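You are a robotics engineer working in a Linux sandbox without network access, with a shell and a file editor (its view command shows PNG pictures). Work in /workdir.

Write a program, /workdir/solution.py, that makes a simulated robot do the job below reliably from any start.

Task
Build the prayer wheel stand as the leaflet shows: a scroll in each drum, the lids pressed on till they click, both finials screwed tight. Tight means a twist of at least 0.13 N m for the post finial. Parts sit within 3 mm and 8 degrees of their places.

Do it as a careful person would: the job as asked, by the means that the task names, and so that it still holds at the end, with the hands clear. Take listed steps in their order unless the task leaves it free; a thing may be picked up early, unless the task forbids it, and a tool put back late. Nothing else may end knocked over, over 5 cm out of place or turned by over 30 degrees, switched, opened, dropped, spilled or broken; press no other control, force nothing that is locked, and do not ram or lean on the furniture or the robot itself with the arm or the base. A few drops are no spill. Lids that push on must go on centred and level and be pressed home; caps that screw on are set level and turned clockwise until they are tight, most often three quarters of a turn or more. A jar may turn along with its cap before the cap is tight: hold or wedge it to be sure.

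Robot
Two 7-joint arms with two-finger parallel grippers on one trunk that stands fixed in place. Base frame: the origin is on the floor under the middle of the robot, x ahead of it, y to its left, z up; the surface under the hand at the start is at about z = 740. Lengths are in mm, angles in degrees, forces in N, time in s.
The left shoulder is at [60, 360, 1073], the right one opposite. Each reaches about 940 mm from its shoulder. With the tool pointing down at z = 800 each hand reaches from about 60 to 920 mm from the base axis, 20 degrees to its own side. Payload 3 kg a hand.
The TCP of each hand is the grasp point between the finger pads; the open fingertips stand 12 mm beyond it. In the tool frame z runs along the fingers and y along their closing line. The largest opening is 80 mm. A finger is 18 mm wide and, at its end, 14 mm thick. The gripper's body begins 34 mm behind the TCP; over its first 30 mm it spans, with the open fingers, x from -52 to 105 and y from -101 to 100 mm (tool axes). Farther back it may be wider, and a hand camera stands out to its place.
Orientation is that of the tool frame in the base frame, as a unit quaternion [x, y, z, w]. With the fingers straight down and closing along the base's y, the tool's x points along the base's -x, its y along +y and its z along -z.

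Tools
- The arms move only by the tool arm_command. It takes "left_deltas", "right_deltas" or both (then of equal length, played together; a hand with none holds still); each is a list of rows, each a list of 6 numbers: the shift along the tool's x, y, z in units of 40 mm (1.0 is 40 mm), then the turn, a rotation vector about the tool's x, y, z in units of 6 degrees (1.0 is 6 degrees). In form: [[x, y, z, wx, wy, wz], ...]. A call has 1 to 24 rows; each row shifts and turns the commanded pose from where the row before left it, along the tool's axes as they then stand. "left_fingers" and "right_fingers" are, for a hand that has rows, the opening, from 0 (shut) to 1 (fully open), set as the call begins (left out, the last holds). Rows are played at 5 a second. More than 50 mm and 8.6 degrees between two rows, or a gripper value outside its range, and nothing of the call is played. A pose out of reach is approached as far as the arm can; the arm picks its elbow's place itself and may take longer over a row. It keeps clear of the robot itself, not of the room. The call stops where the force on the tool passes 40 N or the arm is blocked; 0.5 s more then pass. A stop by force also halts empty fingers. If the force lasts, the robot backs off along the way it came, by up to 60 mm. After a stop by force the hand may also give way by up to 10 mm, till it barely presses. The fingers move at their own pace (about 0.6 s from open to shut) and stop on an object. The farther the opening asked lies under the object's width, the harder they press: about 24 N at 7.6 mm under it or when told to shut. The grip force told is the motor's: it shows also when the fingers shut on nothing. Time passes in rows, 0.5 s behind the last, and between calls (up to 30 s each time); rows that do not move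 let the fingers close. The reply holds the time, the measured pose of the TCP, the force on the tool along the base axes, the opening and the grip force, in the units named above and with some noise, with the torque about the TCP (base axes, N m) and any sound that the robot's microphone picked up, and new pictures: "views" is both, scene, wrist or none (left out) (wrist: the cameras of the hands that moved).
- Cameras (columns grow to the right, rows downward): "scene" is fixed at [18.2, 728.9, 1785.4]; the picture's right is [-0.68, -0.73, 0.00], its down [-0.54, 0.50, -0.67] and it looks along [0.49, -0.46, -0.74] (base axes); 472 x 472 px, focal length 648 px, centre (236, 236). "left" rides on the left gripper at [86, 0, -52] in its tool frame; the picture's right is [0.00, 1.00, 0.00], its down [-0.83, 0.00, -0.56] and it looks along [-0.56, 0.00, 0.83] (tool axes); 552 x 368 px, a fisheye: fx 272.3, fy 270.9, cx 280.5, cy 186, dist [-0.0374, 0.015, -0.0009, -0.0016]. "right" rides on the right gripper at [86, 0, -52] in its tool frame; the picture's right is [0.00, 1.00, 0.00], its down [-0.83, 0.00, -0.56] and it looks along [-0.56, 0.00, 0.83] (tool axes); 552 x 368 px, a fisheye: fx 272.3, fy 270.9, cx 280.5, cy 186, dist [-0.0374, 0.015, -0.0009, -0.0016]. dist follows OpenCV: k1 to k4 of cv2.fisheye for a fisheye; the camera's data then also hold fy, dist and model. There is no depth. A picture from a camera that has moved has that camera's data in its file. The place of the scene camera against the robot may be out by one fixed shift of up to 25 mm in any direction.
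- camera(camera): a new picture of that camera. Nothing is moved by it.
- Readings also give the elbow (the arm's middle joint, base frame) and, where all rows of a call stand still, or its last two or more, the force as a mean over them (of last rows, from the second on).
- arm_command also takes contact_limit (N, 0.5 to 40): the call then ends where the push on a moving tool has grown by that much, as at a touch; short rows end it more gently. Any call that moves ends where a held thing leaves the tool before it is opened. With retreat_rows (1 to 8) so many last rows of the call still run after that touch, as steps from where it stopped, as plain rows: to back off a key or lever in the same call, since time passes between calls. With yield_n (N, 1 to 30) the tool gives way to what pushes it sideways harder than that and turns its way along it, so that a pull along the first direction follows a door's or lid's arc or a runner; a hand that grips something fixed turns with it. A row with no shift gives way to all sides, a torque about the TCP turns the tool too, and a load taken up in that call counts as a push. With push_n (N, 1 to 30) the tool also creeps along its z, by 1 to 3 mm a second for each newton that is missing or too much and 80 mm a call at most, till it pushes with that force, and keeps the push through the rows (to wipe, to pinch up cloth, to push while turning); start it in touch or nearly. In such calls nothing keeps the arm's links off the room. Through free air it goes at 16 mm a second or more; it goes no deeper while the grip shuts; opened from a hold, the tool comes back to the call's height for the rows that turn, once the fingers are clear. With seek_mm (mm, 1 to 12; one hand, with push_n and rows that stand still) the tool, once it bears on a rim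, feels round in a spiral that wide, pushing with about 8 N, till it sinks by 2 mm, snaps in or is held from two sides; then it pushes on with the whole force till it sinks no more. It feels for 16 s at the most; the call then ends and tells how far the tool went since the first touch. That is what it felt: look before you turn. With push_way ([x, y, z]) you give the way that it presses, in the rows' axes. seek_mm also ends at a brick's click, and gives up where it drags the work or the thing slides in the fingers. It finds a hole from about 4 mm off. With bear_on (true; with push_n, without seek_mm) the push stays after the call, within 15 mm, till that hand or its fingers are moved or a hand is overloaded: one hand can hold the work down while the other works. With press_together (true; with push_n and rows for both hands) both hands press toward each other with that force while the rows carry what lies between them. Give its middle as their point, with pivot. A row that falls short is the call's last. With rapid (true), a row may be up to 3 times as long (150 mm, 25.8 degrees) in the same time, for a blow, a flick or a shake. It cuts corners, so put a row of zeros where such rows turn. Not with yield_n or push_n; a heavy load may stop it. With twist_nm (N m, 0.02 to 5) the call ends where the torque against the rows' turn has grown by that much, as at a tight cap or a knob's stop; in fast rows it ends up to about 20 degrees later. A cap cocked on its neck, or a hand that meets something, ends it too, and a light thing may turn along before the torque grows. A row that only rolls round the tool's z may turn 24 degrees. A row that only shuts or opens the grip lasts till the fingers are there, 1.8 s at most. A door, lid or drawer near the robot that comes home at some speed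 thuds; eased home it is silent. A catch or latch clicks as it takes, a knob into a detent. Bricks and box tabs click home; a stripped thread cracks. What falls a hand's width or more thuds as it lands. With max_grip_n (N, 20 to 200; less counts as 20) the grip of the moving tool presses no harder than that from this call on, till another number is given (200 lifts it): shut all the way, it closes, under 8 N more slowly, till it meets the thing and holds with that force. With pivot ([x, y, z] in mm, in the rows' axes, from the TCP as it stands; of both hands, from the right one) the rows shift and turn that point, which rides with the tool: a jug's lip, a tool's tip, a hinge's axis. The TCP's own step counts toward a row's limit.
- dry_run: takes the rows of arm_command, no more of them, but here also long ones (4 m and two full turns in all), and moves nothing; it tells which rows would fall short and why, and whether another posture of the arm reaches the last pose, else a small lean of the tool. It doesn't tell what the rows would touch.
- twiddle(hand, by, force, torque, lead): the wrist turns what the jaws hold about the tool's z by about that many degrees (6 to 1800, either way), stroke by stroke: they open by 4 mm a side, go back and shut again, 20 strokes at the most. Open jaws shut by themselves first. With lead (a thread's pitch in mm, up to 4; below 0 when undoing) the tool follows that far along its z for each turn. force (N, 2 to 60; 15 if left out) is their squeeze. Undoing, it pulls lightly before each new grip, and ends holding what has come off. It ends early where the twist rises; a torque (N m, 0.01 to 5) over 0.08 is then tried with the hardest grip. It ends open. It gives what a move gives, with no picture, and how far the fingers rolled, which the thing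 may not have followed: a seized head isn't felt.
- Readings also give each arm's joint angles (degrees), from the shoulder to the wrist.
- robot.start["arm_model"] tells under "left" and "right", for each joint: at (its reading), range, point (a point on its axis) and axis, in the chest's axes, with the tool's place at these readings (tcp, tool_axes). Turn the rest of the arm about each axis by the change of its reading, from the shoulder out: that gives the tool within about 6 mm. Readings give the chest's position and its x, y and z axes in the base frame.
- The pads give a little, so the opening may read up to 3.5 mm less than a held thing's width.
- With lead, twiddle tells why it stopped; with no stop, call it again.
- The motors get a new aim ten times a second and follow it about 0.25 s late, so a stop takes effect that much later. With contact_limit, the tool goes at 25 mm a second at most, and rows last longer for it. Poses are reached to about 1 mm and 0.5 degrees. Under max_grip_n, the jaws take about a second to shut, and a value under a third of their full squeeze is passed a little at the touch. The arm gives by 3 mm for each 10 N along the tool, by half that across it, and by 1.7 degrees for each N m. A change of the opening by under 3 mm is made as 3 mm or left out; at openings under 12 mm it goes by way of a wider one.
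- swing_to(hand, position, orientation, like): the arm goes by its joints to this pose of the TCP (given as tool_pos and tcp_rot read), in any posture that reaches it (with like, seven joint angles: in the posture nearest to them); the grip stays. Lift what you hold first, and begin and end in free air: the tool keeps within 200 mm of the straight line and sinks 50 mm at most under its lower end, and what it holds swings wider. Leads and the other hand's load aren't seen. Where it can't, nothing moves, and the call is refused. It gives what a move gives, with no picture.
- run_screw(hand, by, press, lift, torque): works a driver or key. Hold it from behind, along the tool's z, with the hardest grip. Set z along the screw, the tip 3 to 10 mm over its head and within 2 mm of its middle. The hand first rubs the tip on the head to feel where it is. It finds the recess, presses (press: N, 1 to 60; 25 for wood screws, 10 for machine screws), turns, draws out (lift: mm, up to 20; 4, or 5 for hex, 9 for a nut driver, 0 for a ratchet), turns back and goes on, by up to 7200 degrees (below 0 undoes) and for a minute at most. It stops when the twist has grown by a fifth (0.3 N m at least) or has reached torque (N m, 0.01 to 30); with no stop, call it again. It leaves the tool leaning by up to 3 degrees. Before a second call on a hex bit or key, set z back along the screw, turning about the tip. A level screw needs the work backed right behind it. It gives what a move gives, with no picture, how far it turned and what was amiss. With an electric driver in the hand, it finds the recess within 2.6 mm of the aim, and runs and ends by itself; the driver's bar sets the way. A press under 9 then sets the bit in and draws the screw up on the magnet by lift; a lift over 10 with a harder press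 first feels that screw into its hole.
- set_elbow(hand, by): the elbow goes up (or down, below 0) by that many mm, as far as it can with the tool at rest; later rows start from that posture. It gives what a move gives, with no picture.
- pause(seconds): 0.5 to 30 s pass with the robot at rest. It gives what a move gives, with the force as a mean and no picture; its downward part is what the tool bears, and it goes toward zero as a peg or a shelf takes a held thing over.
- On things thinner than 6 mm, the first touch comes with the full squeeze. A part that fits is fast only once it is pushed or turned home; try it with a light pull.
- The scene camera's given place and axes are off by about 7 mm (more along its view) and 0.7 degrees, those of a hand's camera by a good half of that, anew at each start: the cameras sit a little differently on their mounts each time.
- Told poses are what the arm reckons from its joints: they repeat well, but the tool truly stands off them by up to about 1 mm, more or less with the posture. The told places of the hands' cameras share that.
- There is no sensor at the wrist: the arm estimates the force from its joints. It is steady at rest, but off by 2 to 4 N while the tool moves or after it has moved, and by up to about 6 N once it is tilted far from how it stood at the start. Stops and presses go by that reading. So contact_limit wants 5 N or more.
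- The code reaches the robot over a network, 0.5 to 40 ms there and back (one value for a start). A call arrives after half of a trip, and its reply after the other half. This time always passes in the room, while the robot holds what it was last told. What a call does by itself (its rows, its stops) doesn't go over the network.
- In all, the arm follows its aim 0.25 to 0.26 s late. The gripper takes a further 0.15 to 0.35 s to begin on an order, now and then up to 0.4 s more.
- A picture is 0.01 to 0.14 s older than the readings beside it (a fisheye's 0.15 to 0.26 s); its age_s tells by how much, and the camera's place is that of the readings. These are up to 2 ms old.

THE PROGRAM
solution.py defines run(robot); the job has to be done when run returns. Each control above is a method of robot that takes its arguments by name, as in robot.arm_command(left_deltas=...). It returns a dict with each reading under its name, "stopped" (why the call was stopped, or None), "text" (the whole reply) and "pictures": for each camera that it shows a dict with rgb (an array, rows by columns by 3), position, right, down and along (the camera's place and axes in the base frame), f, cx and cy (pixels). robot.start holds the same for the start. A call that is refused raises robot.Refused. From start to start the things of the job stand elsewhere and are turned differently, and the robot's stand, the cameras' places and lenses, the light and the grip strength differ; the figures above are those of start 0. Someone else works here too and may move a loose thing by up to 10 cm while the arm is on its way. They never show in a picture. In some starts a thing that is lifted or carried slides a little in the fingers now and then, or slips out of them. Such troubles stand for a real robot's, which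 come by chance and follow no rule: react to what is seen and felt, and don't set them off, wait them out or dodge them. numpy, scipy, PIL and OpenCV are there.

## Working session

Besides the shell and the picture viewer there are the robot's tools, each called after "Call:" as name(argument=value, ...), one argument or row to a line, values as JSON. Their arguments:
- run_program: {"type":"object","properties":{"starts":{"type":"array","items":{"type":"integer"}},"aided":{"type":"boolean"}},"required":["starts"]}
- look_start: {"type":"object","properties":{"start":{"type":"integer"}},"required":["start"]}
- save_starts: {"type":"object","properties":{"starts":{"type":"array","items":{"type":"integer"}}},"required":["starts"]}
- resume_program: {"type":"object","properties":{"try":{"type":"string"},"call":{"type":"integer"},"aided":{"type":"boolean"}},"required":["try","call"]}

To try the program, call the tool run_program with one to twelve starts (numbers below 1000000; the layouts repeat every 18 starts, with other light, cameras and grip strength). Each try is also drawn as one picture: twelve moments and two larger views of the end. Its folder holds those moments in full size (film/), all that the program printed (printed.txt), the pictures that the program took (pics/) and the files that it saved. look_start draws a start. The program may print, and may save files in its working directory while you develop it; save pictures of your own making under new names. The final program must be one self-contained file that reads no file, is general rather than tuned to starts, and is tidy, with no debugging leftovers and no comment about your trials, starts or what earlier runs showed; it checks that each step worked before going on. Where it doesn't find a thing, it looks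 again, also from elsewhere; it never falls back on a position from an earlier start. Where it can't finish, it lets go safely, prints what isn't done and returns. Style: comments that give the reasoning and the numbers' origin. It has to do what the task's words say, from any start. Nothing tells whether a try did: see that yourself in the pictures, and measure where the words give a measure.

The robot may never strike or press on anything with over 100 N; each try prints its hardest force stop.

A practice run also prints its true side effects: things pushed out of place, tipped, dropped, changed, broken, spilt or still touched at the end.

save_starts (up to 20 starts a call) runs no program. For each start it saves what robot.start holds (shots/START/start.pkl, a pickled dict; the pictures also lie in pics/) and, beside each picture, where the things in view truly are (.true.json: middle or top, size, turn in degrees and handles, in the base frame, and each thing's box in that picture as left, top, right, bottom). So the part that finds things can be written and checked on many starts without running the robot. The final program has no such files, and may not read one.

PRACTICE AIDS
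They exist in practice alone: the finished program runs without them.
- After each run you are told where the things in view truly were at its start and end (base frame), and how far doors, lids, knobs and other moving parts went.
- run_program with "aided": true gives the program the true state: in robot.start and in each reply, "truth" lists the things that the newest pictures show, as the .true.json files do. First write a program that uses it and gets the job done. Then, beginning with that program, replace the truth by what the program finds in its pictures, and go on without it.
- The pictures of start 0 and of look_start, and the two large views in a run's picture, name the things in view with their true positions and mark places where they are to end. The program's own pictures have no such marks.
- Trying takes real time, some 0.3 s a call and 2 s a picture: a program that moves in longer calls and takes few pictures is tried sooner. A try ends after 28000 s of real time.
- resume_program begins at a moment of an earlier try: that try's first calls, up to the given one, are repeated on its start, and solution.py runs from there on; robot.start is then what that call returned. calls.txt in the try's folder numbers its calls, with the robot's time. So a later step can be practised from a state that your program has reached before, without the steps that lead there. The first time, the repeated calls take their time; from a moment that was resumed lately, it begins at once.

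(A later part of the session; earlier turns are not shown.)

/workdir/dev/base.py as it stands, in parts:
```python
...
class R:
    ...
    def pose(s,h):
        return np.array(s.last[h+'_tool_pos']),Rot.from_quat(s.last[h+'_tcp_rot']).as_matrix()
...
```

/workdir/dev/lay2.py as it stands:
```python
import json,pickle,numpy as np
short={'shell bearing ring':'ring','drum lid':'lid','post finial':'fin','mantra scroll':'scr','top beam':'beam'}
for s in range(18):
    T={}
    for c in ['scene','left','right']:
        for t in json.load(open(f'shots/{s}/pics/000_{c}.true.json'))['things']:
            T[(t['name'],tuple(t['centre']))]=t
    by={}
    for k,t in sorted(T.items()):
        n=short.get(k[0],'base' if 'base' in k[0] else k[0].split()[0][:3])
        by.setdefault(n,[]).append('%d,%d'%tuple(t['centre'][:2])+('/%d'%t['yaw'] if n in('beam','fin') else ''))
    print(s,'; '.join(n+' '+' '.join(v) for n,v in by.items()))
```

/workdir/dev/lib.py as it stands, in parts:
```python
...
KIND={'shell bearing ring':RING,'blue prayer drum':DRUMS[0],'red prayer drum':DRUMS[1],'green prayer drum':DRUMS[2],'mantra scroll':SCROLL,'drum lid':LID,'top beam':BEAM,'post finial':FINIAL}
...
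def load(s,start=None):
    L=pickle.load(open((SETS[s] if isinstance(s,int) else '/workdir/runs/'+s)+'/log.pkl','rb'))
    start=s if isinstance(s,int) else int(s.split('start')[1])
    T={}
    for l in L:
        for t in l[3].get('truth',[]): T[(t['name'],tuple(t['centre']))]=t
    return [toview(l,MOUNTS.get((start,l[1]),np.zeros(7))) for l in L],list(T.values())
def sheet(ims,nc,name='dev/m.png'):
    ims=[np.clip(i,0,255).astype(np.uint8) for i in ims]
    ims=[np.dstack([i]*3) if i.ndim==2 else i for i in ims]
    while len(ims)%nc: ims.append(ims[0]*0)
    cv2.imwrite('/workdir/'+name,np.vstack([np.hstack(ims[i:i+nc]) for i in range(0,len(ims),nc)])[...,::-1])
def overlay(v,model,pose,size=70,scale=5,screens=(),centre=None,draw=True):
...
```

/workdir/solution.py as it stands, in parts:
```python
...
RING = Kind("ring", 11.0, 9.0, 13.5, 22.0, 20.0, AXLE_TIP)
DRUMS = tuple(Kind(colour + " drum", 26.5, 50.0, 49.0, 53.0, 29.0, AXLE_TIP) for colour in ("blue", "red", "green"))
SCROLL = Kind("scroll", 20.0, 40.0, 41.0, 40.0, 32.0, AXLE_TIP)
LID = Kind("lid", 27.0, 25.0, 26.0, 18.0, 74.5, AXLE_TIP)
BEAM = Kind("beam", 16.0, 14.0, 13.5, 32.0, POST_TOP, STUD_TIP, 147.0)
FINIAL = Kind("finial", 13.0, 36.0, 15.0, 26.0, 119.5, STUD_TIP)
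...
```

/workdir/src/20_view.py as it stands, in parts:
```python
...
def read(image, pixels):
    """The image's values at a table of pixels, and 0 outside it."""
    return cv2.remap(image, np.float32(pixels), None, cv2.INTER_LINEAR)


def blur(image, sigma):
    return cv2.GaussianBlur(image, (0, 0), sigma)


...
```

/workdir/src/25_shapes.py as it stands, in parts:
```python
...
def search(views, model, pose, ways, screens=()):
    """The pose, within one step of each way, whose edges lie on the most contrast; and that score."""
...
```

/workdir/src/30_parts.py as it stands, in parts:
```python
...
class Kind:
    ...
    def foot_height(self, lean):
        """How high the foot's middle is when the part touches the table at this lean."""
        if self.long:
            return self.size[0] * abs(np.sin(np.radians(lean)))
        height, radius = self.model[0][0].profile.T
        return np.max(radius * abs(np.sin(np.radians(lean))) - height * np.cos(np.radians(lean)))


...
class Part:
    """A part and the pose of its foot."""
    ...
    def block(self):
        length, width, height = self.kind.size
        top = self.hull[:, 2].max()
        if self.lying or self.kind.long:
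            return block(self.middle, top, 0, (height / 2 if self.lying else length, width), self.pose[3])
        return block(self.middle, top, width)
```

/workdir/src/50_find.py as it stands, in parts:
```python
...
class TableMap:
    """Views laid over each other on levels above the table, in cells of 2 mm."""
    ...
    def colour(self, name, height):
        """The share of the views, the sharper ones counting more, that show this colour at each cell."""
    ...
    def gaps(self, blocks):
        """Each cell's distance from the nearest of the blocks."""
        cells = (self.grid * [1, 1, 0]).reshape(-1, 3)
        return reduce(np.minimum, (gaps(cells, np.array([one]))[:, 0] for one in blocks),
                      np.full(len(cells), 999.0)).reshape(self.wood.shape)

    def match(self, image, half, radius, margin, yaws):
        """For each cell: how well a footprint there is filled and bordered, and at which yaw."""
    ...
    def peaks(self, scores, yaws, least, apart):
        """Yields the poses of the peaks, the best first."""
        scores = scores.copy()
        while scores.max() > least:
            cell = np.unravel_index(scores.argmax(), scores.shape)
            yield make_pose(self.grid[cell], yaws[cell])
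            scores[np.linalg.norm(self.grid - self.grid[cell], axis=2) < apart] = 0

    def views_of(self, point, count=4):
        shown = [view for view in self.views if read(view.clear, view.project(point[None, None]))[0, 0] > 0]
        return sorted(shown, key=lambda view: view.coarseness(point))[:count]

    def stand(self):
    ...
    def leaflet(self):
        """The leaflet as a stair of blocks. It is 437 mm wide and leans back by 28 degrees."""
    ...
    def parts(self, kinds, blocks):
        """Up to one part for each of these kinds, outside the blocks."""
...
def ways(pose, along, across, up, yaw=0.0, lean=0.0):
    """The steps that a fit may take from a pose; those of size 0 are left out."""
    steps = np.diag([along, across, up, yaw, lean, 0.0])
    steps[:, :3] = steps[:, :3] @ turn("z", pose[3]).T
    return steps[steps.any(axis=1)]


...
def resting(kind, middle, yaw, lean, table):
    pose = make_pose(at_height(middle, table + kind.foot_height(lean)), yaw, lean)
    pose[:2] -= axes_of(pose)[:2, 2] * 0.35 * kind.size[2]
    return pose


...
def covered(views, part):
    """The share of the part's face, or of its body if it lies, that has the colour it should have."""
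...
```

```bash
cd /workdir; cat dev/mech.py; cat dev/collect.py; python3 dev/lay2.py | head -120
```

```text
import pickle
LOG=[]
KIND={'shell bearing ring':RING,'blue prayer drum':DRUMS[0],'red prayer drum':DRUMS[1],'green prayer drum':DRUMS[2],'mantra scroll':SCROLL,'drum lid':LID,'top beam':BEAM,'post finial':FINIAL}
def topart(t):
    k=KIND[t['name']]; c=np.array(t['centre'])
    if k is FINIAL and t['tilt']>45: return Part(k,make_pose(c-heading(t['yaw'])*18,t['yaw']+180,90))
    return Part(k,make_pose((c[0],c[1],t['foot_top_z'][0]),t['yaw']))
class W: parts=[]; base=None
def update(T):
    for t in T:
        if 'base' in t['name']: W.base=np.array(t['centre'])
        if t['name'] not in KIND: continue
        p=topart(t)
        W.parts=[q for q in W.parts if not(q.kind is p.kind and np.linalg.norm((q.middle-p.middle)[:2])<12)]+[p]
def blocks(skip=None):
    b=W.base
    B=[block(b,760,0,(150,45),-90)]+[block(b+[0,d,0],z,r) for d in AXLES for z,r in((855,3),(841,27))]+[block(b+[0,d,0],z,r) for d in POSTS for z,r in((870,3),(846,11))]
    return np.array(B+[p.block() for p in W.parts if skip is None or np.linalg.norm((p.middle-skip)[:2])>12])
def show(h,tag):
    r=h.reply
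    extra={k:str(v)[:90] for k,v in r.items() if not k.startswith(('left','right','chest')) and k not in('pictures','text','truth','time') and v and 'stopped in' not in k}
    print(f"{tag:14s} t={r['time']:.0f}",h.pose.round(1).tolist(),'F',h.force.tolist(),'T',r[h.name+'_ft_torque'],'op',h.opening,extra)
def shot(h,tag):
    v=h.look(); LOG.append((tag,h.name,v.picture,{k:x for k,x in h.reply.items() if k!='pictures'})); return h.reply.get('truth',[])
def near(T,kind,p):
    c=[t for t in T if KIND.get(t['name']) is kind]
    return min(c,key=lambda t:np.linalg.norm(np.array(t['centre'][:2])-p[:2]))
def pick(h,kind,p,yaws=None):
    p=np.array([p[0],p[1],740+kind.grip],float); op=min(80,max(kind.width,2*kind.radius*(kind is LID)*0)+22)
    for i in range(3):
        az=bearing(p-h.shoulder); B=blocks(p)
        c=[make_pose(p,y) for y in (yaws or az+np.arange(-195,196,15))]
        sc=[min(clearance(h,q,op,B,740),20)-abs(q[3]-az)/80-10*max(0,strain(h,q)) for q in c]
        g=c[int(np.argmax(sc))]; print('grasp',g.round(),round(max(sc),1)); assert max(sc)>0
        h.move(at_height(h.aim,940),at_height(g,940),opening=op)
        h.move(at_height(g,g[2]+50),step=25)
        q=np.array(near(shot(h,'pre '+kind.name),kind,p)['centre'])
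        if np.linalg.norm(q[:2]-p[:2])<1.5:
            h.move(g,step=15)
            q=np.array(near(shot(h,'at '+kind.name),kind,p)['centre'])
            if np.linalg.norm(q[:2]-p[:2])<1.5: break
        print('moved',p,q); update(h.reply['truth']); p[:2]=q[:2]
    h.fingers(0); show(h,'grip '+kind.name)
    W.parts=[q for q in W.parts if np.linalg.norm((q.middle-p)[:2])>12]
    h.move(at_height(h.aim,g[2]+60)); shot(h,'held '+kind.name)
    h.move(at_height(h.aim,940))
def thread(h,kind,dy,zrel,off=(0,0)):
    yaw=-90*h.side
    h.move(make_pose((W.base[0],W.base[1]+dy,940),yaw)); W.base=[np.array(t['centre']) for t in shot(h,'over '+kind.name) if 'base' in t['name']][0]
    a=W.base[:2]+[0,dy]+off
    h.move(make_pose((a[0],a[1],940),yaw),make_pose((a[0],a[1],740+kind.pin+kind.grip+6),yaw),step=25)
    t=near(shot(h,'hover '+kind.name),kind,a); show(h,'hover'); print('   truth',t['centre'],t['tilt'])
    ok=h.play([make_pose((a[0],a[1],zrel),yaw)],step=5,contact_limit=7); show(h,'down')
    if not ok and h.pose[2]>740+kind.pin+kind.grip-6:
        h.play([h.aim],rest=3,push_n=8,seek_mm=4); show(h,'seek'); print(h.reply['text'][:100])
        h.aim=h.pose.copy()
        ok=h.play([at_height(h.aim,zrel)],step=5,contact_limit=7); show(h,'down')
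    t=near(shot(h,'in '+kind.name),kind,a); print('   truth',t['centre'],t['tilt'])
def release(h,kind):
    h.fingers(min(80,kind.width+10)); show(h,'open')
    h.move(at_height(h.aim,900)); t=near(shot(h,'after '+kind.name),kind,h.pose); print('   truth',t['centre'],t['tilt'],t.get('foot_top_z'))
def park(h):
    h.move(at_height(h.aim,950),make_pose((480,480*h.side,1000),0))
def begin(robot):
    update(robot.start['truth'])
    return Hand(robot,'left'),Hand(robot,'right')
import pickle
class View:
    def __init__(s,p,m): s.p=p
SURVEY=[(590,130,990,0,0),(700,300,960,-90,0),(720,540,930,-90,0),(640,560,900,-45,-30),(600,400,970,0,0),(600,600,950,0,0),(600,480,890,0,25),(620,420,930,75,0),(600,480,890,0,-30)]
SURVEYR=[(590,-130,990,0,0),(700,-100,960,90,0),(700,-330,930,90,0),(620,-330,900,45,-30),(600,-200,970,0,0),(600,-380,950,0,0),(600,-280,890,0,25),(620,-200,930,-75,0),(600,-280,890,0,-30)]
def run(robot):
    log=[]
    H={n:Hand(robot,n) for n in ('left','right')}
    def shot(h,tag):
        v=h.look(); log.append((tag,h.name,v.p,{k:x for k,x in h.reply.items() if k!='pictures'}))
    H['right'].move(make_pose((480,-420,1000),0))
    for n,S in (('left',SURVEY),('right',SURVEYR)):
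        h=H[n]
        for s in S:
            h.move(make_pose(s[:3],s[3],s[4])); shot(h,'survey')
        h.move(make_pose((480,480*h.side,1000),0))
    T={}
    for l in log:
        for t in l[3]['truth']: T[(t['name'],tuple(t['centre']))]=t
    T=list(T.values())
    b=[t for t in T if 'base' in t['name']][0]['centre']
    h=H['left']
    for dy in (72,0,-72):
        h.move(make_pose((b[0],b[1]+dy,960),-90),make_pose((b[0],b[1]+dy,895),-90)); shot(h,'base')
    h.move(make_pose((b[0],b[1],960),-90),make_pose((480,480,1000),0))
    for n in ('left','right'):
        h=H[n]; seen={}
        for t in T:
            c=np.array(t['centre'])
            if 'base' in t['name'] or 'leaf' in t['name'] or (c[1]>60)!=(n=='left'): continue
            seen[t['name']]=seen.get(t['name'],0)+1
            if seen[t['name']]>(2 if 'finial' in t['name'] else 1): continue
            az=bearing(c-h.shoulder); p=c+heading(az)*40
            r=np.linalg.norm((p-h.shoulder)[:2])
            if r>770: p-=heading(az)*(r-770)
            near=abs(p[0]-b[0])<150 and abs(p[1]-b[1])<260
            z=895 if near else 850
            try:
                h.move(at_height(h.aim,930),make_pose((p[0],p[1],930),az),make_pose((p[0],p[1],z),az)); shot(h,t['name'])
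            except Trouble as e: print(e)
        h.move(at_height(h.aim,930),make_pose((480,480*h.side,1000),0))
    pickle.dump(log,open('log.pkl','wb'))
0 blu 709,390; lid 625,-162 635,-243 802,124; gre 697,509; scr 511,401 545,516 818,416; fin 520,211/-18 703,-91/137; red 598,441; ring 624,-29 627,-77 710,-243; beam 597,211/-98; base 700,150
1 blu 551,554; lid 641,-168 678,11 799,17; gre 702,507; scr 541,462 837,485 881,577; fin 548,-20/25 753,-186/-80; red 707,620; ring 752,-76 781,358 805,135; beam 600,223/-88; base 700,250
2 blu 753,536; lid 489,32 599,39 797,-89; gre 477,493; scr 455,311 585,440 764,334; fin 566,-57/33 715,6/77; red 641,566; ring 574,143 666,16 686,-129; beam 520,250/-90; base 650,250
3 blu 632,384; lid 473,-250 538,-350 686,-377; gre 527,304; scr 446,275 722,277 822,448; fin 623,-178/-17 753,3/126; red 594,492; ring 571,-227 639,-231 837,-196; beam 528,29/-104; base 650,50
4 blu 676,499; lid 550,204 652,-151 699,-39; gre 559,373; scr 604,605 761,635 826,434; fin 557,62/-70 790,-187/-33; red 799,532; ring 828,-126 831,225 840,-25; beam 634,218/-92; base 750,200
5 blu 560,537; lid 498,54 667,-76 709,-182; gre 759,215; scr 577,705 694,503 780,496; fin 604,-160/91 677,50/-142; red 646,610; ring 574,-89 599,47 818,-80; beam 482,263/-79; base 650,250
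6 blu 686,534; lid 732,-55 760,45 854,-228; gre 756,270; scr 447,322 541,454 726,374; fin 526,-39/-112 598,-265/65; red 619,373; ring 487,-214 514,-128 572,144; beam 513,180/-92; base 650,150
7 blu 852,343; lid 569,-121 580,-217 744,-183; gre 583,324; scr 706,441 793,485 839,255; fin 607,-328/-149 851,3/-73; red 703,309; ring 568,145 811,-200 863,-208; beam 643,97/97; base 750,100
8 blu 603,316; lid 558,-80 600,178 720,-195; gre 585,520; scr 738,517 825,224 906,594; fin 687,-101/-63 788,-23/-83; red 591,673; ring 668,0 720,-13 738,-61; beam 510,262/-87; base 700,200
9 blu 477,572; lid 450,-11 534,12 729,20; gre 740,200; scr 641,474 665,718 679,553; fin 502,-160/-148 634,17/180; red 785,636; ring 747,86 780,-146 835,-86; beam 512,234/-71; base 650,250
10 blu 794,472; lid 557,-243 580,-155 665,-452; gre 492,19; scr 528,482 698,482 757,139; fin 459,-315/-109 523,-330/-173; red 634,564; ring 564,14 683,-342 790,-283; beam 550,223/-93; base 650,50
11 blu 533,413; lid 479,-49 580,-127 754,-104; gre 619,581; scr 544,546 676,465 780,495; fin 560,-212/168 573,185/-105; red 467,318; ring 485,97 500,160 562,102; beam 785,301/105; base 650,200
12 blu 722,564; lid 460,110 481,-165 742,21; gre 457,222; scr 744,269 808,535 825,444; fin 579,-119/-110 642,-64/156; red 518,480; ring 557,30 578,-58 744,-190; beam 534,214/-88; base 650,250
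13 blu 814,640; lid 570,-216 582,-73 868,-52; gre 586,515; scr 578,702 792,535 866,418; fin 706,11/38 837,322/128; red 713,630; ring 565,295 802,-201 846,-211; beam 635,124/91; base 750,250
14 blu 513,596; lid 484,-102 560,-385 609,-166; gre 766,106; scr 478,270 642,341 788,501; fin 490,-251/173 648,-242/-93; red 639,526; ring 698,-228 715,-162 740,-112; beam 564,57/92; base 650,100
15 blu 629,608; lid 580,-111 677,-50 743,-196; gre 759,669; scr 516,579 521,481 742,213; fin 596,-26/163 815,-86/-106; red 659,455; ring 442,104 541,-44 757,-58; beam 514,260/80; base 650,250
16 blu 778,524; lid 425,-3 570,-110 650,-225; gre 577,475; scr 478,340 715,324 817,307; fin 746,-93/89 781,167/-87; red 699,432; ring 463,-221 557,-44 577,-181; beam 524,134/-94; base 650,100
17 blu 730,352; lid 512,-124 712,-113 827,-142; gre 540,364; scr 657,429 759,516 815,142; fin 619,-315/114 667,-183/176; red 532,466; ring 507,-313 685,-282 760,-286; beam 593,-78/83; base 700,100
```

```bash
cd /workdir; cat > dev/t16.py <<'E'
exec(open('/workdir/dev/lib.py').read())
ims=[]
for s in eval(sys.argv[1]):
    V,T=load(s); V=[v for v in V if v.tag=='survey']; t0=time.time()
    M=TableMap(V,740.3,(340,-560),(1060,840))
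    st=M.stand(); lf=M.leaflet(); t1=time.time()
    P=M.parts([k for k,_ in STEPS],lf+[block(st,760,0,(150,45),st[3])])
    for p in P:
        c=[t for t in T if KIND.get(t['name']) is p.kind]; t=min(c,key=lambda t:np.linalg.norm(t['centre']-p.middle)); e=np.linalg.norm((t['centre']-p.middle)[:2])
        if e>8:
            vs=M.views_of(p.pose[:3])
            print(s,p.kind.name,p.pose,'share',fit(vs,p.kind.model,p.pose,ways(p.pose,1,1,.5))[1],'cov',covered(vs,p), [t['centre'] for t in c])
            for v in vs[:3]: ims.append(cv2.resize(overlay(v,p.kind.model,p.pose,40,4),(320,320)))
sheet(ims,6)
E
python3 dev/t16.py "[1,8,14,16]"
```

```text
1 lid [1020.96 -335.88  734.17    0.      0.      0.  ] share 0.45397489539748953 cov 0.84678143 [[678.0, 11.0, 753.0], [799.0, 17.0, 753.0], [641.0, -168.0, 753.0]]
8 finial [ 991.66 -376.32  757.35  209.49  112.      0.  ] share 0.38904899135446686 cov 0.56344604 [[788.0, -23.0, 753.0], [687.0, -101.0, 753.0]]
14 finial [ 956.49 -461.64  758.64  172.45  112.      0.  ] share 0.4332129963898917 cov 0.9825775 [[490.0, -251.0, 753.0], [648.0, -242.0, 753.0]]
16 lid [990.09 678.43 738.64   0.     0.     0.  ] share 0.5149253731343284 cov 0.909729 [[425.0, -3.0, 753.0], [570.0, -110.0, 753.0], [650.0, -225.0, 753.0]]
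16 finial [ 957.19 -462.72  758.36  175.86  112.      0.  ] share 0.38461538461538464 cov 0.9786275 [[781.0, 167.0, 753.0], [746.0, -93.0, 753.0]]
```

View /workdir/dev/m.png

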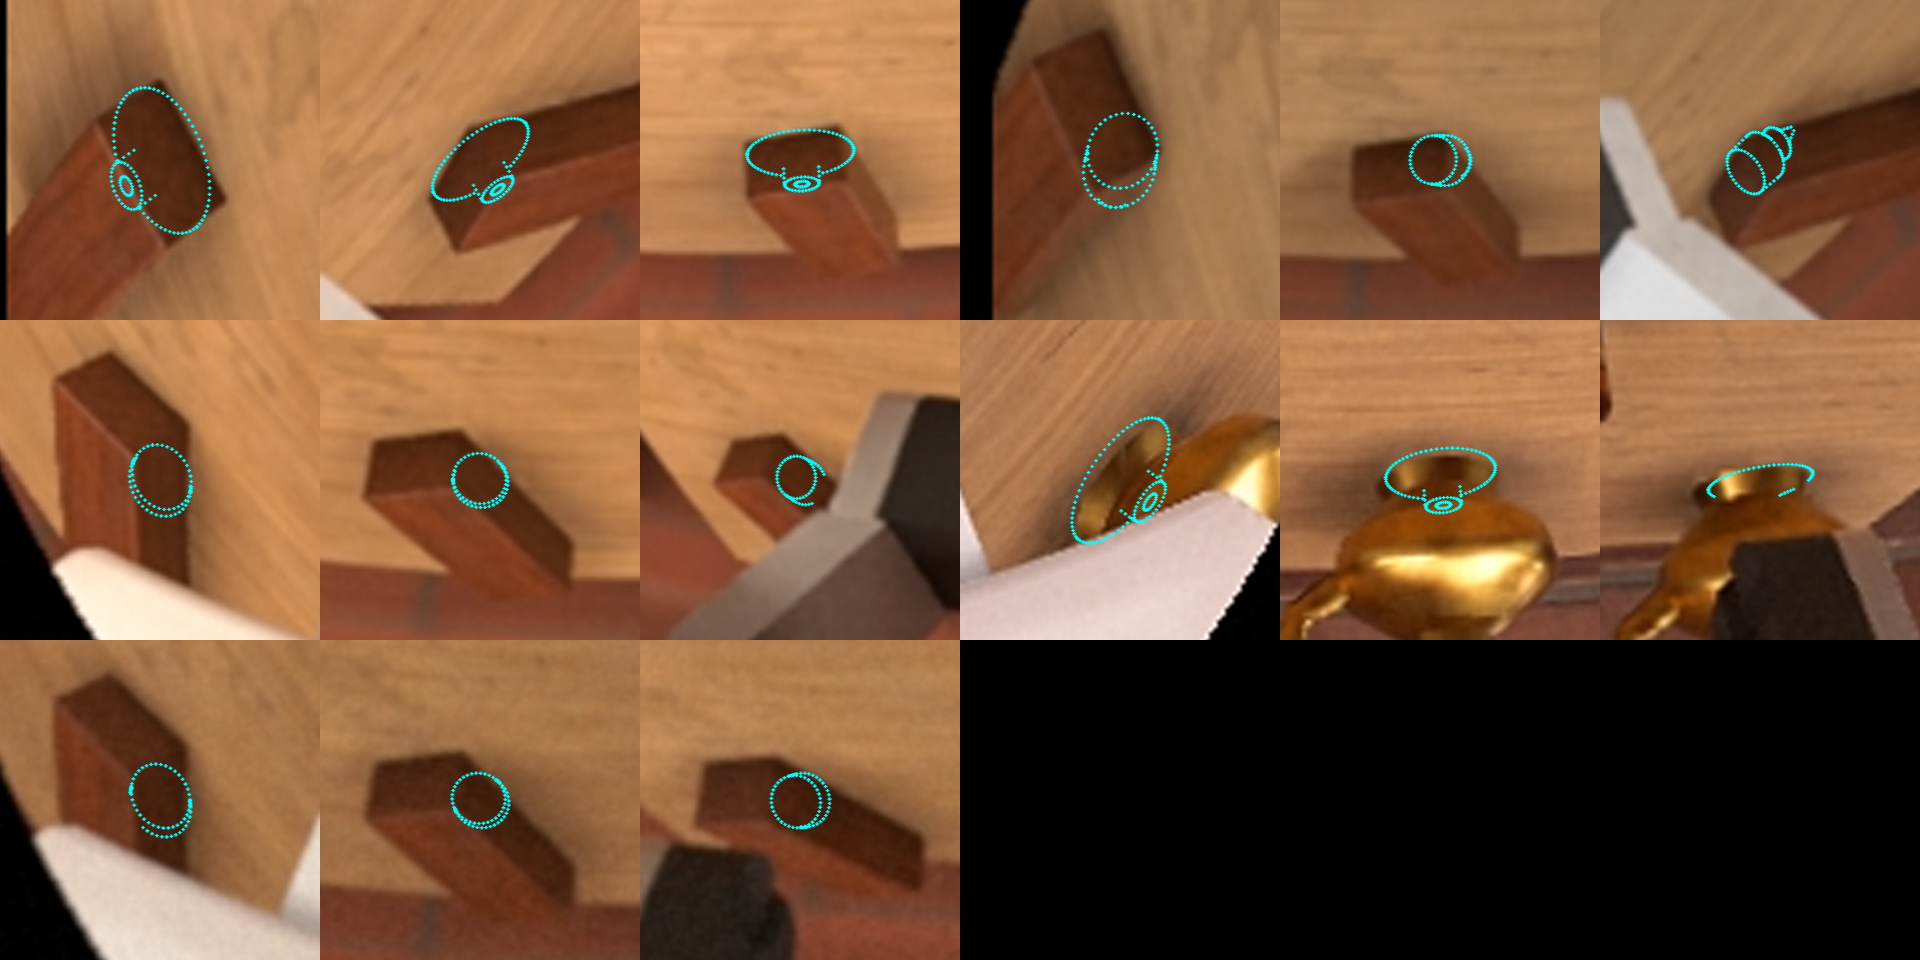

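```bash
cd /workdir; cat dev/t9.py; python3 - <<'E'
import json,glob
for s in range(18):
    T={}
    for f in glob.glob(f'shots/{s}/pics/*.true.json')+glob.glob(f'shots/{s}/*.true.json'):
        d=json.load(open(f))
        for t in (d if isinstance(d,list) else d.get('things',[])):
            T[t['name']]=t
    print(s,[(n,t['centre'],t.get('size'),t.get('yaw')) for n,t in T.items() if not any(k in n for k in('ring','drum','scroll','beam','finial','base'))])
E
```

```text
exec(open('/workdir/dev/lib.py').read())
def colours(v):
    a,b,l=v.tone.transpose(2,0,1)
    return {'wood':(abs(a)<0.08)&(abs(b)<0.12),'white':(a<-0.12)&(b<-0.13)&(l>0.05),'lacquer':(b<-0.1)&(a>-0.05),'gold':(b>0.15)&(a<0.42)&(a>-0.35),'copper':(a>0.3)&(b>-0.06)}
def fuse(V,name,h):
    g=level_grid((340,-600),(1040,860),2,740+h); S=0;Wt=1e-6
    for v in V:
        px=v.project(g); c=v.coarseness(g); w=read(v.clear,px)*np.clip(3.5-c,0,None)**2/c
        S=S+w*read(np.float32(colours(v)[name]),px); Wt=Wt+w
    return S/Wt,Wt
ims=[]
for s in eval(sys.argv[1]):
    V,T=load(s); V=[v for v in V if v.tag=='survey']
    t=time.time()
    wood,Wt=fuse(V,'wood',0); 
    A=np.dstack([fuse(V,'lacquer',17)[0],fuse(V,'gold',12)[0],fuse(V,'white',9)[0]])*255
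    B=np.dstack([fuse(V,'copper',48)[0],wood*0.5,fuse(V,'white',40)[0]])*255
    print(time.time()-t)
    ims+=[A[::-1,::-1],B[::-1,::-1]]
sheet(ims,2)
0 []
1 []
2 []
3 []
4 []
5 []
6 []
7 []
8 []
9 []
10 []
11 []
12 []
13 []
14 []
15 []
16 []
17 []
```

View /workdir/dev/scenes0.png

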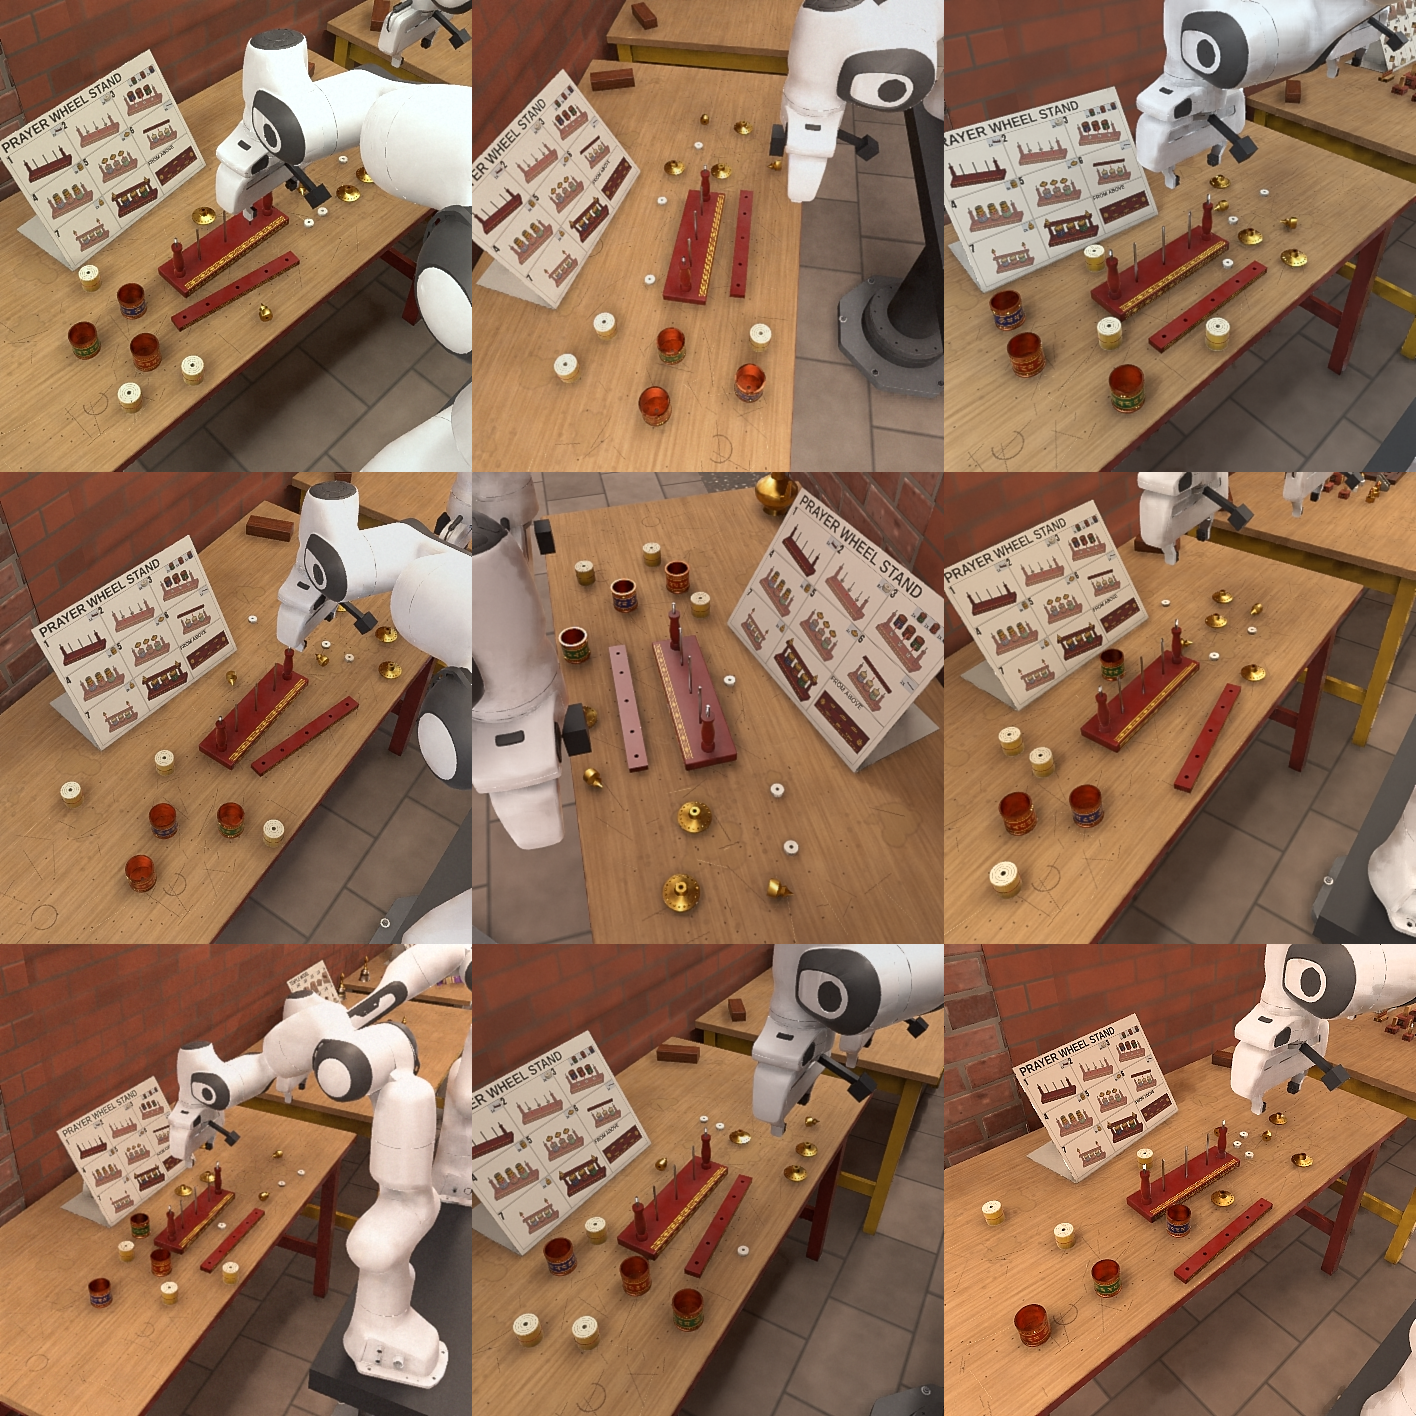

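```bash
cd /workdir; cat > dev/t17.py <<'E'
exec(open('/workdir/dev/lib.py').read())
R={}
for s in eval(sys.argv[1]):
    V,T=load(s); V=[v for v in V if v.tag=='survey']
    M=TableMap(V,740.3,(340,-560),(1060,840))
    st=M.stand(); lf=M.leaflet(); blocks=lf+[block(st,760,0,(150,45),st[3])]
    on_table = blur(M.wood, 20) > 0.25
    found=[]
    for sort in (BEAM,), DRUMS, (SCROLL,), (LID,), (FINIAL,), (RING,):
        kind=sort[0]
        (length, width, _), (colour, height, margin) = kind.size, kind.face
        footprint = ((length, width), 0, margin, range(-180, 0, 4)) if kind.long else ((0, 0), width - 1, margin, [0])
        scores, yaws = M.match(M.colour(colour, height)[0], *footprint)
        scores *= on_table & (M.gaps(blocks + [part.block for part in found]) > 0.7 * width)
        for pose in islice(M.peaks(scores, yaws, 0.25, length + width), 7):
            views=M.views_of(pose[:3]); sc=scores[int(round((pose[0]-340)/2)),int(round((pose[1]+560)/2))]
            poses=[pose]
            if kind is FINIAL:
                poses += [resting(kind, pose[:3], yaw, lean, pose[2]) for lean in kind.rests for yaw in range(0, 360, 30)]
                poses = [max((search(views[:3], kind.model, p, ways(p, 6, 6, 0, 18 * (p[4] > 0))) for p in poses), key=lambda r: r[1])[0]]
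            part=Part(kind,poses[0]); turning = 4 if part.kind.long else 12 if part.lying else 0
            p,share=fit(views,kind.model,part.pose,ways(part.pose,6,6,.8,turning)); part=Part(kind,p)
            merit=search(views,kind.model,p,ways(p,.1,.1,0))[1]
            e=min(np.linalg.norm((t['centre']-part.middle)[:2]) for t in T if KIND.get(t['name']) in sort)
            R.setdefault((kind.name,e<6),[]).append((s,round(float(sc),2),round(share,2),round(float(covered(views,part)),2),round(float(merit),2),round(p[2]-740.3-kind.foot_height(p[4]),1),int(p[0]),int(p[1])))
            if e<6: found.append(part)
for k,v in sorted(R.items()):
    a=np.array(v)
    if k[1]: print(k,len(v),'min',a[:,1:6].min(0),'med',np.median(a[:,1:6],0),'max',a[:,1:6].max(0))
    else: print(k,len(v),[tuple(float(y) for y in x) for x in v if x[2]>0.28 and x[3]>0.4])
E
python3 dev/t17.py "sorted(SETS)"; ls runs/016_start0 runs/016_start0/pics | head -20; cat runs/016_start0/pics/$(ls runs/016_start0/pics | grep json | tail -1) | head -50; du -sh runs; df -h /workdir | tail -1
```

```text
('beam', np.False_) 25 [(0.0, 0.47, 0.29, 0.45, 0.31, 3.3, 629.0, -561.0), (0.0, 0.38, 0.36, 0.5, 0.4, -0.1, 619.0, 365.0), (0.0, 0.37, 0.35, 0.45, 0.34, 0.2, 574.0, 55.0), (1.0, 0.38, 0.37, 0.42, 0.36, 1.3, 605.0, 64.0), (1.0, 0.37, 0.42, 0.45, 0.4, 0.4, 593.0, 379.0), (4.0, 0.37, 0.36, 0.47, 0.38, 1.9, 628.0, 59.0), (4.0, 0.36, 0.47, 0.51, 0.4, 0.7, 638.0, 373.0), (4.0, 0.25, 0.33, 0.41, 0.39, -0.8, 621.0, -513.0), (7.0, 0.38, 0.36, 0.5, 0.4, 0.5, 624.0, 255.0), (7.0, 0.37, 0.4, 0.46, 0.39, 0.8, 662.0, -58.0), (8.0, 0.36, 0.4, 0.48, 0.34, 1.0, 499.0, 423.0), (10.0, 0.38, 0.31, 0.41, 0.32, -1.0, 558.0, 379.0), (11.0, 0.37, 0.44, 0.42, 0.39, 1.3, 743.0, 457.0), (11.0, 0.36, 0.3, 0.56, 0.39, 0.2, 592.0, -513.0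), (11.0, 0.35, 0.45, 0.45, 0.5, 0.6, 827.0, 152.0), (13.0, 0.38, 0.39, 0.51, 0.41, 0.5, 632.0, 280.0), (13.0, 0.37, 0.36, 0.42, 0.36, 0.3, 636.0, -34.0), (14.0, 0.38, 0.37, 0.48, 0.36, 0.7, 558.0, 214.0), (16.0, 0.39, 0.49, 0.5, 0.39, 1.1, 536.0, 290.0), (16.0, 0.38, 0.43, 0.42, 0.37, -0.1, 512.0, -24.0)]
('beam', np.True_) 10 min [ 0.88  0.85  0.92  0.96 -0.7 ] med [0.92 0.94 1.   1.04 0.05] max [0.97 0.99 1.   1.12 0.8 ]
('blue drum', np.False_) 22 [(1.0, 0.4, 0.38, 0.44, 0.43, 6.6, 1013.0, -337.0), (11.0, 0.6, 0.29, 0.5, 0.27, -3.1, 926.0, -388.0), (13.0, 0.39, 0.32, 0.44, 0.29, -7.8, 1005.0, -342.0)]
('blue drum', np.True_) 30 min [ 0.64  0.67  0.79  0.82 -1.2 ] med [ 0.81  0.73  0.97  0.92 -0.1 ] max [0.94 0.81 1.   1.   0.9 ]
('finial', np.False_) 47 [(0.0, 0.68, 0.54, 0.75, 0.46, -8.2, 449.0, -496.0), (0.0, 0.64, 0.4, 0.92, 0.44, -7.2, 865.0, -554.0), (0.0, 0.63, 0.45, 1.0, 0.44, 7.2, 451.0, -509.0), (0.0, 0.56, 0.45, 1.0, 0.44, 21.4, 472.0, -521.0), (0.0, 0.49, 0.34, 0.89, 0.45, -6.0, 843.0, -553.0), (1.0, 0.6, 0.41, 0.8, 0.48, 4.8, 985.0, -326.0), (1.0, 0.58, 0.4, 0.75, 0.51, -4.3, 1006.0, -352.0), (4.0, 0.72, 0.32, 0.66, 0.34, -4.3, 746.0, -504.0), (4.0, 0.45, 0.29, 0.58, 0.36, -6.4, 825.0, -505.0), (4.0, 0.4, 0.45, 0.58, 0.45, -0.5, 1055.0, -368.0), (4.0, 0.31, 0.36, 0.45, 0.31, 4.6, 874.0, -498.0), (7.0, 0.36, 0.4, 1.0, 0.39, 2.4, 478.0, -540.0), (8.0, 0.92, 0.38, 0.56, 0.43, -0.1, 991.0, -376.0), (8.0, 0.75, 0.59, 0.77, 0.5, -6.6, 454.0, -480.0), (8.0, 0.68, 0.39, 0.69, 0.37, -6.0, 763.0, -512.0), (8.0, 0.38, 0.32, 0.5, 0.35, -7.4, 809.0, -506.0), (10.0, 0.72, 0.4, 0.51, 0.47, -1.7, 944.0, -520.0), (10.0, 0.62, 0.51, 1.0, 0.5, -1.8, 970.0, 631.0), (10.0, 0.51, 0.47, 0.5, 0.43, 5.8, 1049.0, 592.0), (10.0, 0.45, 0.48, 0.96, 0.46, -1.7, 971.0, 627.0), (10.0, 0.44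, 0.47, 0.45, 0.4, -5.3, 1019.0, 589.0), (11.0, 0.78, 0.66, 0.51, 0.54, 2.7, 953.0, 748.0), (11.0, 0.73, 0.35, 0.85, 0.42, -5.9, 951.0, -371.0), (11.0, 0.73, 0.46, 0.94, 0.47, -8.5, 440.0, -502.0), (11.0, 0.7, 0.3, 0.42, 0.24, 0.7, 1011.0, -406.0), (11.0, 0.69, 0.48, 0.9, 0.51, -0.1, 951.0, -401.0), (13.0, 0.73, 0.43, 0.73, 0.43, -3.9, 1067.0, -322.0), (13.0, 0.3, 0.3, 0.5, 0.27, -6.4, 782.0, -467.0), (14.0, 0.7, 0.43, 0.98, 0.46, 1.2, 956.0, -461.0), (14.0, 0.69, 0.5, 0.92, 0.56, -3.2, 953.0, -500.0), (14.0, 0.61, 0.52, 0.96, 0.5, -6.4, 988.0, 680.0), (14.0, 0.59, 0.57, 0.7, 0.45, -0.1, 975.0, 650.0), (14.0, 0.57, 0.33, 0.78, 0.36, 11.2, 424.0, -536.0), (16.0, 0.86, 0.43, 0.98, 0.41, 0.9, 957.0, -462.0), (16.0, 0.66, 0.55, 0.95, 0.47, -4.4, 994.0, 696.0), (16.0, 0.66, 0.65, 0.97, 0.59, -2.2, 977.0, 676.0), (16.0, 0.55, 0.41, 0.7, 0.41, 2.3, 416.0, -560.0), (16.0, 0.42, 0.38, 0.68, 0.45, -2.2, 944.0, -471.0)]
('finial', np.True_) 20 min [ 0.73  0.68  0.52  0.61 -1.  ] med [ 0.88  0.8   0.91  0.72 -0.1 ] max [0.94 0.88 1.   0.8  0.9 ]
('lid', np.False_) 39 [(1.0, 0.8, 0.46, 0.85, 0.5, -6.1, 1020.0, -335.0), (4.0, 0.38, 0.32, 0.59, 0.29, -2.7, 870.0, -520.0), (8.0, 0.49, 0.48, 0.65, 0.45, -2.0, 1015.0, -381.0), (8.0, 0.39, 0.33, 0.6, 0.36, -6.2, 859.0, -523.0), (10.0, 0.57, 0.42, 0.9, 0.42, -2.2, 989.0, 633.0), (10.0, 0.41, 0.49, 0.41, 0.45, -6.9, 1077.0, 587.0), (11.0, 0.68, 0.35, 0.85, 0.4, -4.7, 967.0, -386.0), (11.0, 0.52, 0.3, 0.84, 0.35, -9.1, 434.0, -524.0), (13.0, 0.68, 0.49, 0.81, 0.53, -4.0, 1069.0, -336.0), (14.0, 0.83, 0.52, 0.77, 0.47, -0.9, 985.0, 683.0), (14.0, 0.67, 0.39, 0.96, 0.46, -1.2, 961.0, -481.0), (16.0, 0.81, 0.51, 0.91, 0.47, -1.7, 990.0, 678.0), (16.0, 0.44, 0.41, 0.62, 0.42, 4.0, 955.0, -473.0)]
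('lid', np.True_) 30 min [ 0.71  0.72  0.76  0.79 -1.3 ] med [ 0.84  0.82  0.89  0.93 -0.25] max [0.91 0.92 0.97 1.01 1.4 ]
('ring', np.False_) 40 [(0.0, 0.51, 0.33, 0.65, 0.33, -0.4, 1049.0, 441.0), (0.0, 0.48, 0.34, 0.69, 0.29, -3.6, 465.0, -232.0), (0.0, 0.39, 0.31, 0.41, 0.31, -7.4, 462.0, 207.0), (4.0, 0.52, 0.36, 0.64, 0.38, -3.3, 1053.0, 417.0), (4.0, 0.43, 0.44, 0.73, 0.36, 0.5, 785.0, 653.0), (4.0, 0.33, 0.39, 0.52, 0.39, 1.1, 1053.0, 404.0), (4.0, 0.29, 0.31, 0.72, 0.31, -1.2, 510.0, 296.0), (7.0, 0.44, 0.37, 0.47, 0.34, -2.6, 872.0, 246.0), (7.0, 0.4, 0.37, 0.45, 0.33, 3.0, 859.0, 228.0), (7.0, 0.38, 0.39, 0.94, 0.23, -8.2, 897.0, 846.0), (10.0, 0.36, 0.3, 0.65, 0.27, 0.4, 423.0, 149.0), (11.0, 0.58, 0.3, 0.89, 0.25, 11.4, 423.0, 780.0), (11.0, 0.52, 0.3, 0.76, 0.31, 1.4, 1040.0, 27.0), (13.0, 0.44, 0.52, 0.86, 0.4, -1.1, 577.0, 724.0), (13.0, 0.37, 0.38, 0.72, 0.35, -0.1, 816.0, 523.0), (13.0, 0.34, 0.51, 0.62, 0.39, -0.7, 893.0, 415.0), (13.0, 0.31, 0.48, 0.56, 0.36, -0.6, 891.0, 428.0), (14.0, 0.52, 0.45, 0.71, 0.38, 5.4, 456.0, 245.0), (14.0, 0.52, 0.5, 0.67, 0.38, 4.3, 1023.0, -140.0), (14.0, 0.51, 0.44, 0.52, 0.39, 1.9, 1029.0, 262.0), (16.0, 0.51, 0.43, 0.91, 0.24, 0.5, 928.0, 834.0), (16.0, 0.51, 0.48, 0.64, 0.43, -3.4, 1026.0, 220.0), (16.0, 0.45, 0.5, 0.77, 0.36, 2.6, 839.0, 295.0)]
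('ring', np.True_) 30 min [ 0.75  0.79  0.75  0.9  -1.3 ] med [ 0.94  0.98  1.    1.18 -0.3 ] max [0.98 1.   1.   1.25 1.4 ]
('scroll', np.False_) 40 [(0.0, 0.44, 0.29, 0.69, 0.26, 2.1, 902.0, 36.0), (0.0, 0.43, 0.31, 0.7, 0.26, 2.7, 907.0, 11.0), (0.0, 0.4, 0.31, 1.0, 0.24, -1.5, 462.0, 767.0), (1.0, 0.5, 0.31, 0.99, 0.26, -3.8, 871.0, 95.0), (1.0, 0.47, 0.32, 0.51, 0.28, 0.1, 894.0, 192.0), (1.0, 0.44, 0.4, 0.93, 0.31, -4.3, 911.0, 295.0), (4.0, 0.53, 0.37, 0.67, 0.27, 1.9, 946.0, -20.0), (4.0, 0.47, 0.33, 1.0, 0.32, -0.4, 501.0, 805.0), (4.0, 0.43, 0.33, 0.81, 0.28, 0.7, 938.0, 9.0), (7.0, 0.49, 0.29, 0.79, 0.26, -4.7, 919.0, 70.0), (7.0, 0.46, 0.29, 0.76, 0.25, 0.6, 910.0, 11.0), (7.0, 0.46, 0.36, 0.97, 0.26, -3.6, 915.0, 203.0), (8.0, 0.45, 0.29, 0.97, 0.27, -3.4, 935.0, 28.0), (10.0, 0.42, 0.38, 1.0, 0.37, -2.9, 400.0, 156.0), (10.0, 0.38, 0.34, 0.8, 0.29, -1.9, 444.0, 188.0), (11.0, 0.46, 0.41, 1.0, 0.26, -3.9, 423.0, 749.0), (11.0, 0.38, 0.34, 0.74, 0.27, -1.6, 840.0, 131.0), (11.0, 0.37, 0.34, 0.89, 0.31, -8.2, 848.0, 269.0), (13.0, 0.52, 0.35, 0.98, 0.31, -4.3, 958.0, -42.0), (13.0, 0.48, 0.34, 0.83, 0.29, -0.6, 943.0, 62.0), (13.0, 0.46, 0.34, 0.9, 0.27, -1.7, 926.0, 192.0), (14.0, 0.43, 0.3, 0.97, 0.21, 0.3, 453.0, 763.0), (16.0, 0.48, 0.32, 0.99, 0.26, 0.2, 411.0, -521.0)]
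('scroll', np.True_) 30 min [ 0.91  0.79  0.77  0.86 -1.2 ] med [ 0.97  0.87  1.    1.01 -0.15] max [0.99 0.92 1.   1.08 0.8 ]
runs/016_start0:
calls.txt
film.png
log.pkl
printed.txt
solution.py
362M	runs
/dev/vda        252G  1.8G   80G   3% /ls: cannot access 'runs/016_start0/pics': No such file or directory
ls: cannot access 'runs/016_start0/pics': No such file or directory
cat: runs/016_start0/pics/: No such file or directory
```

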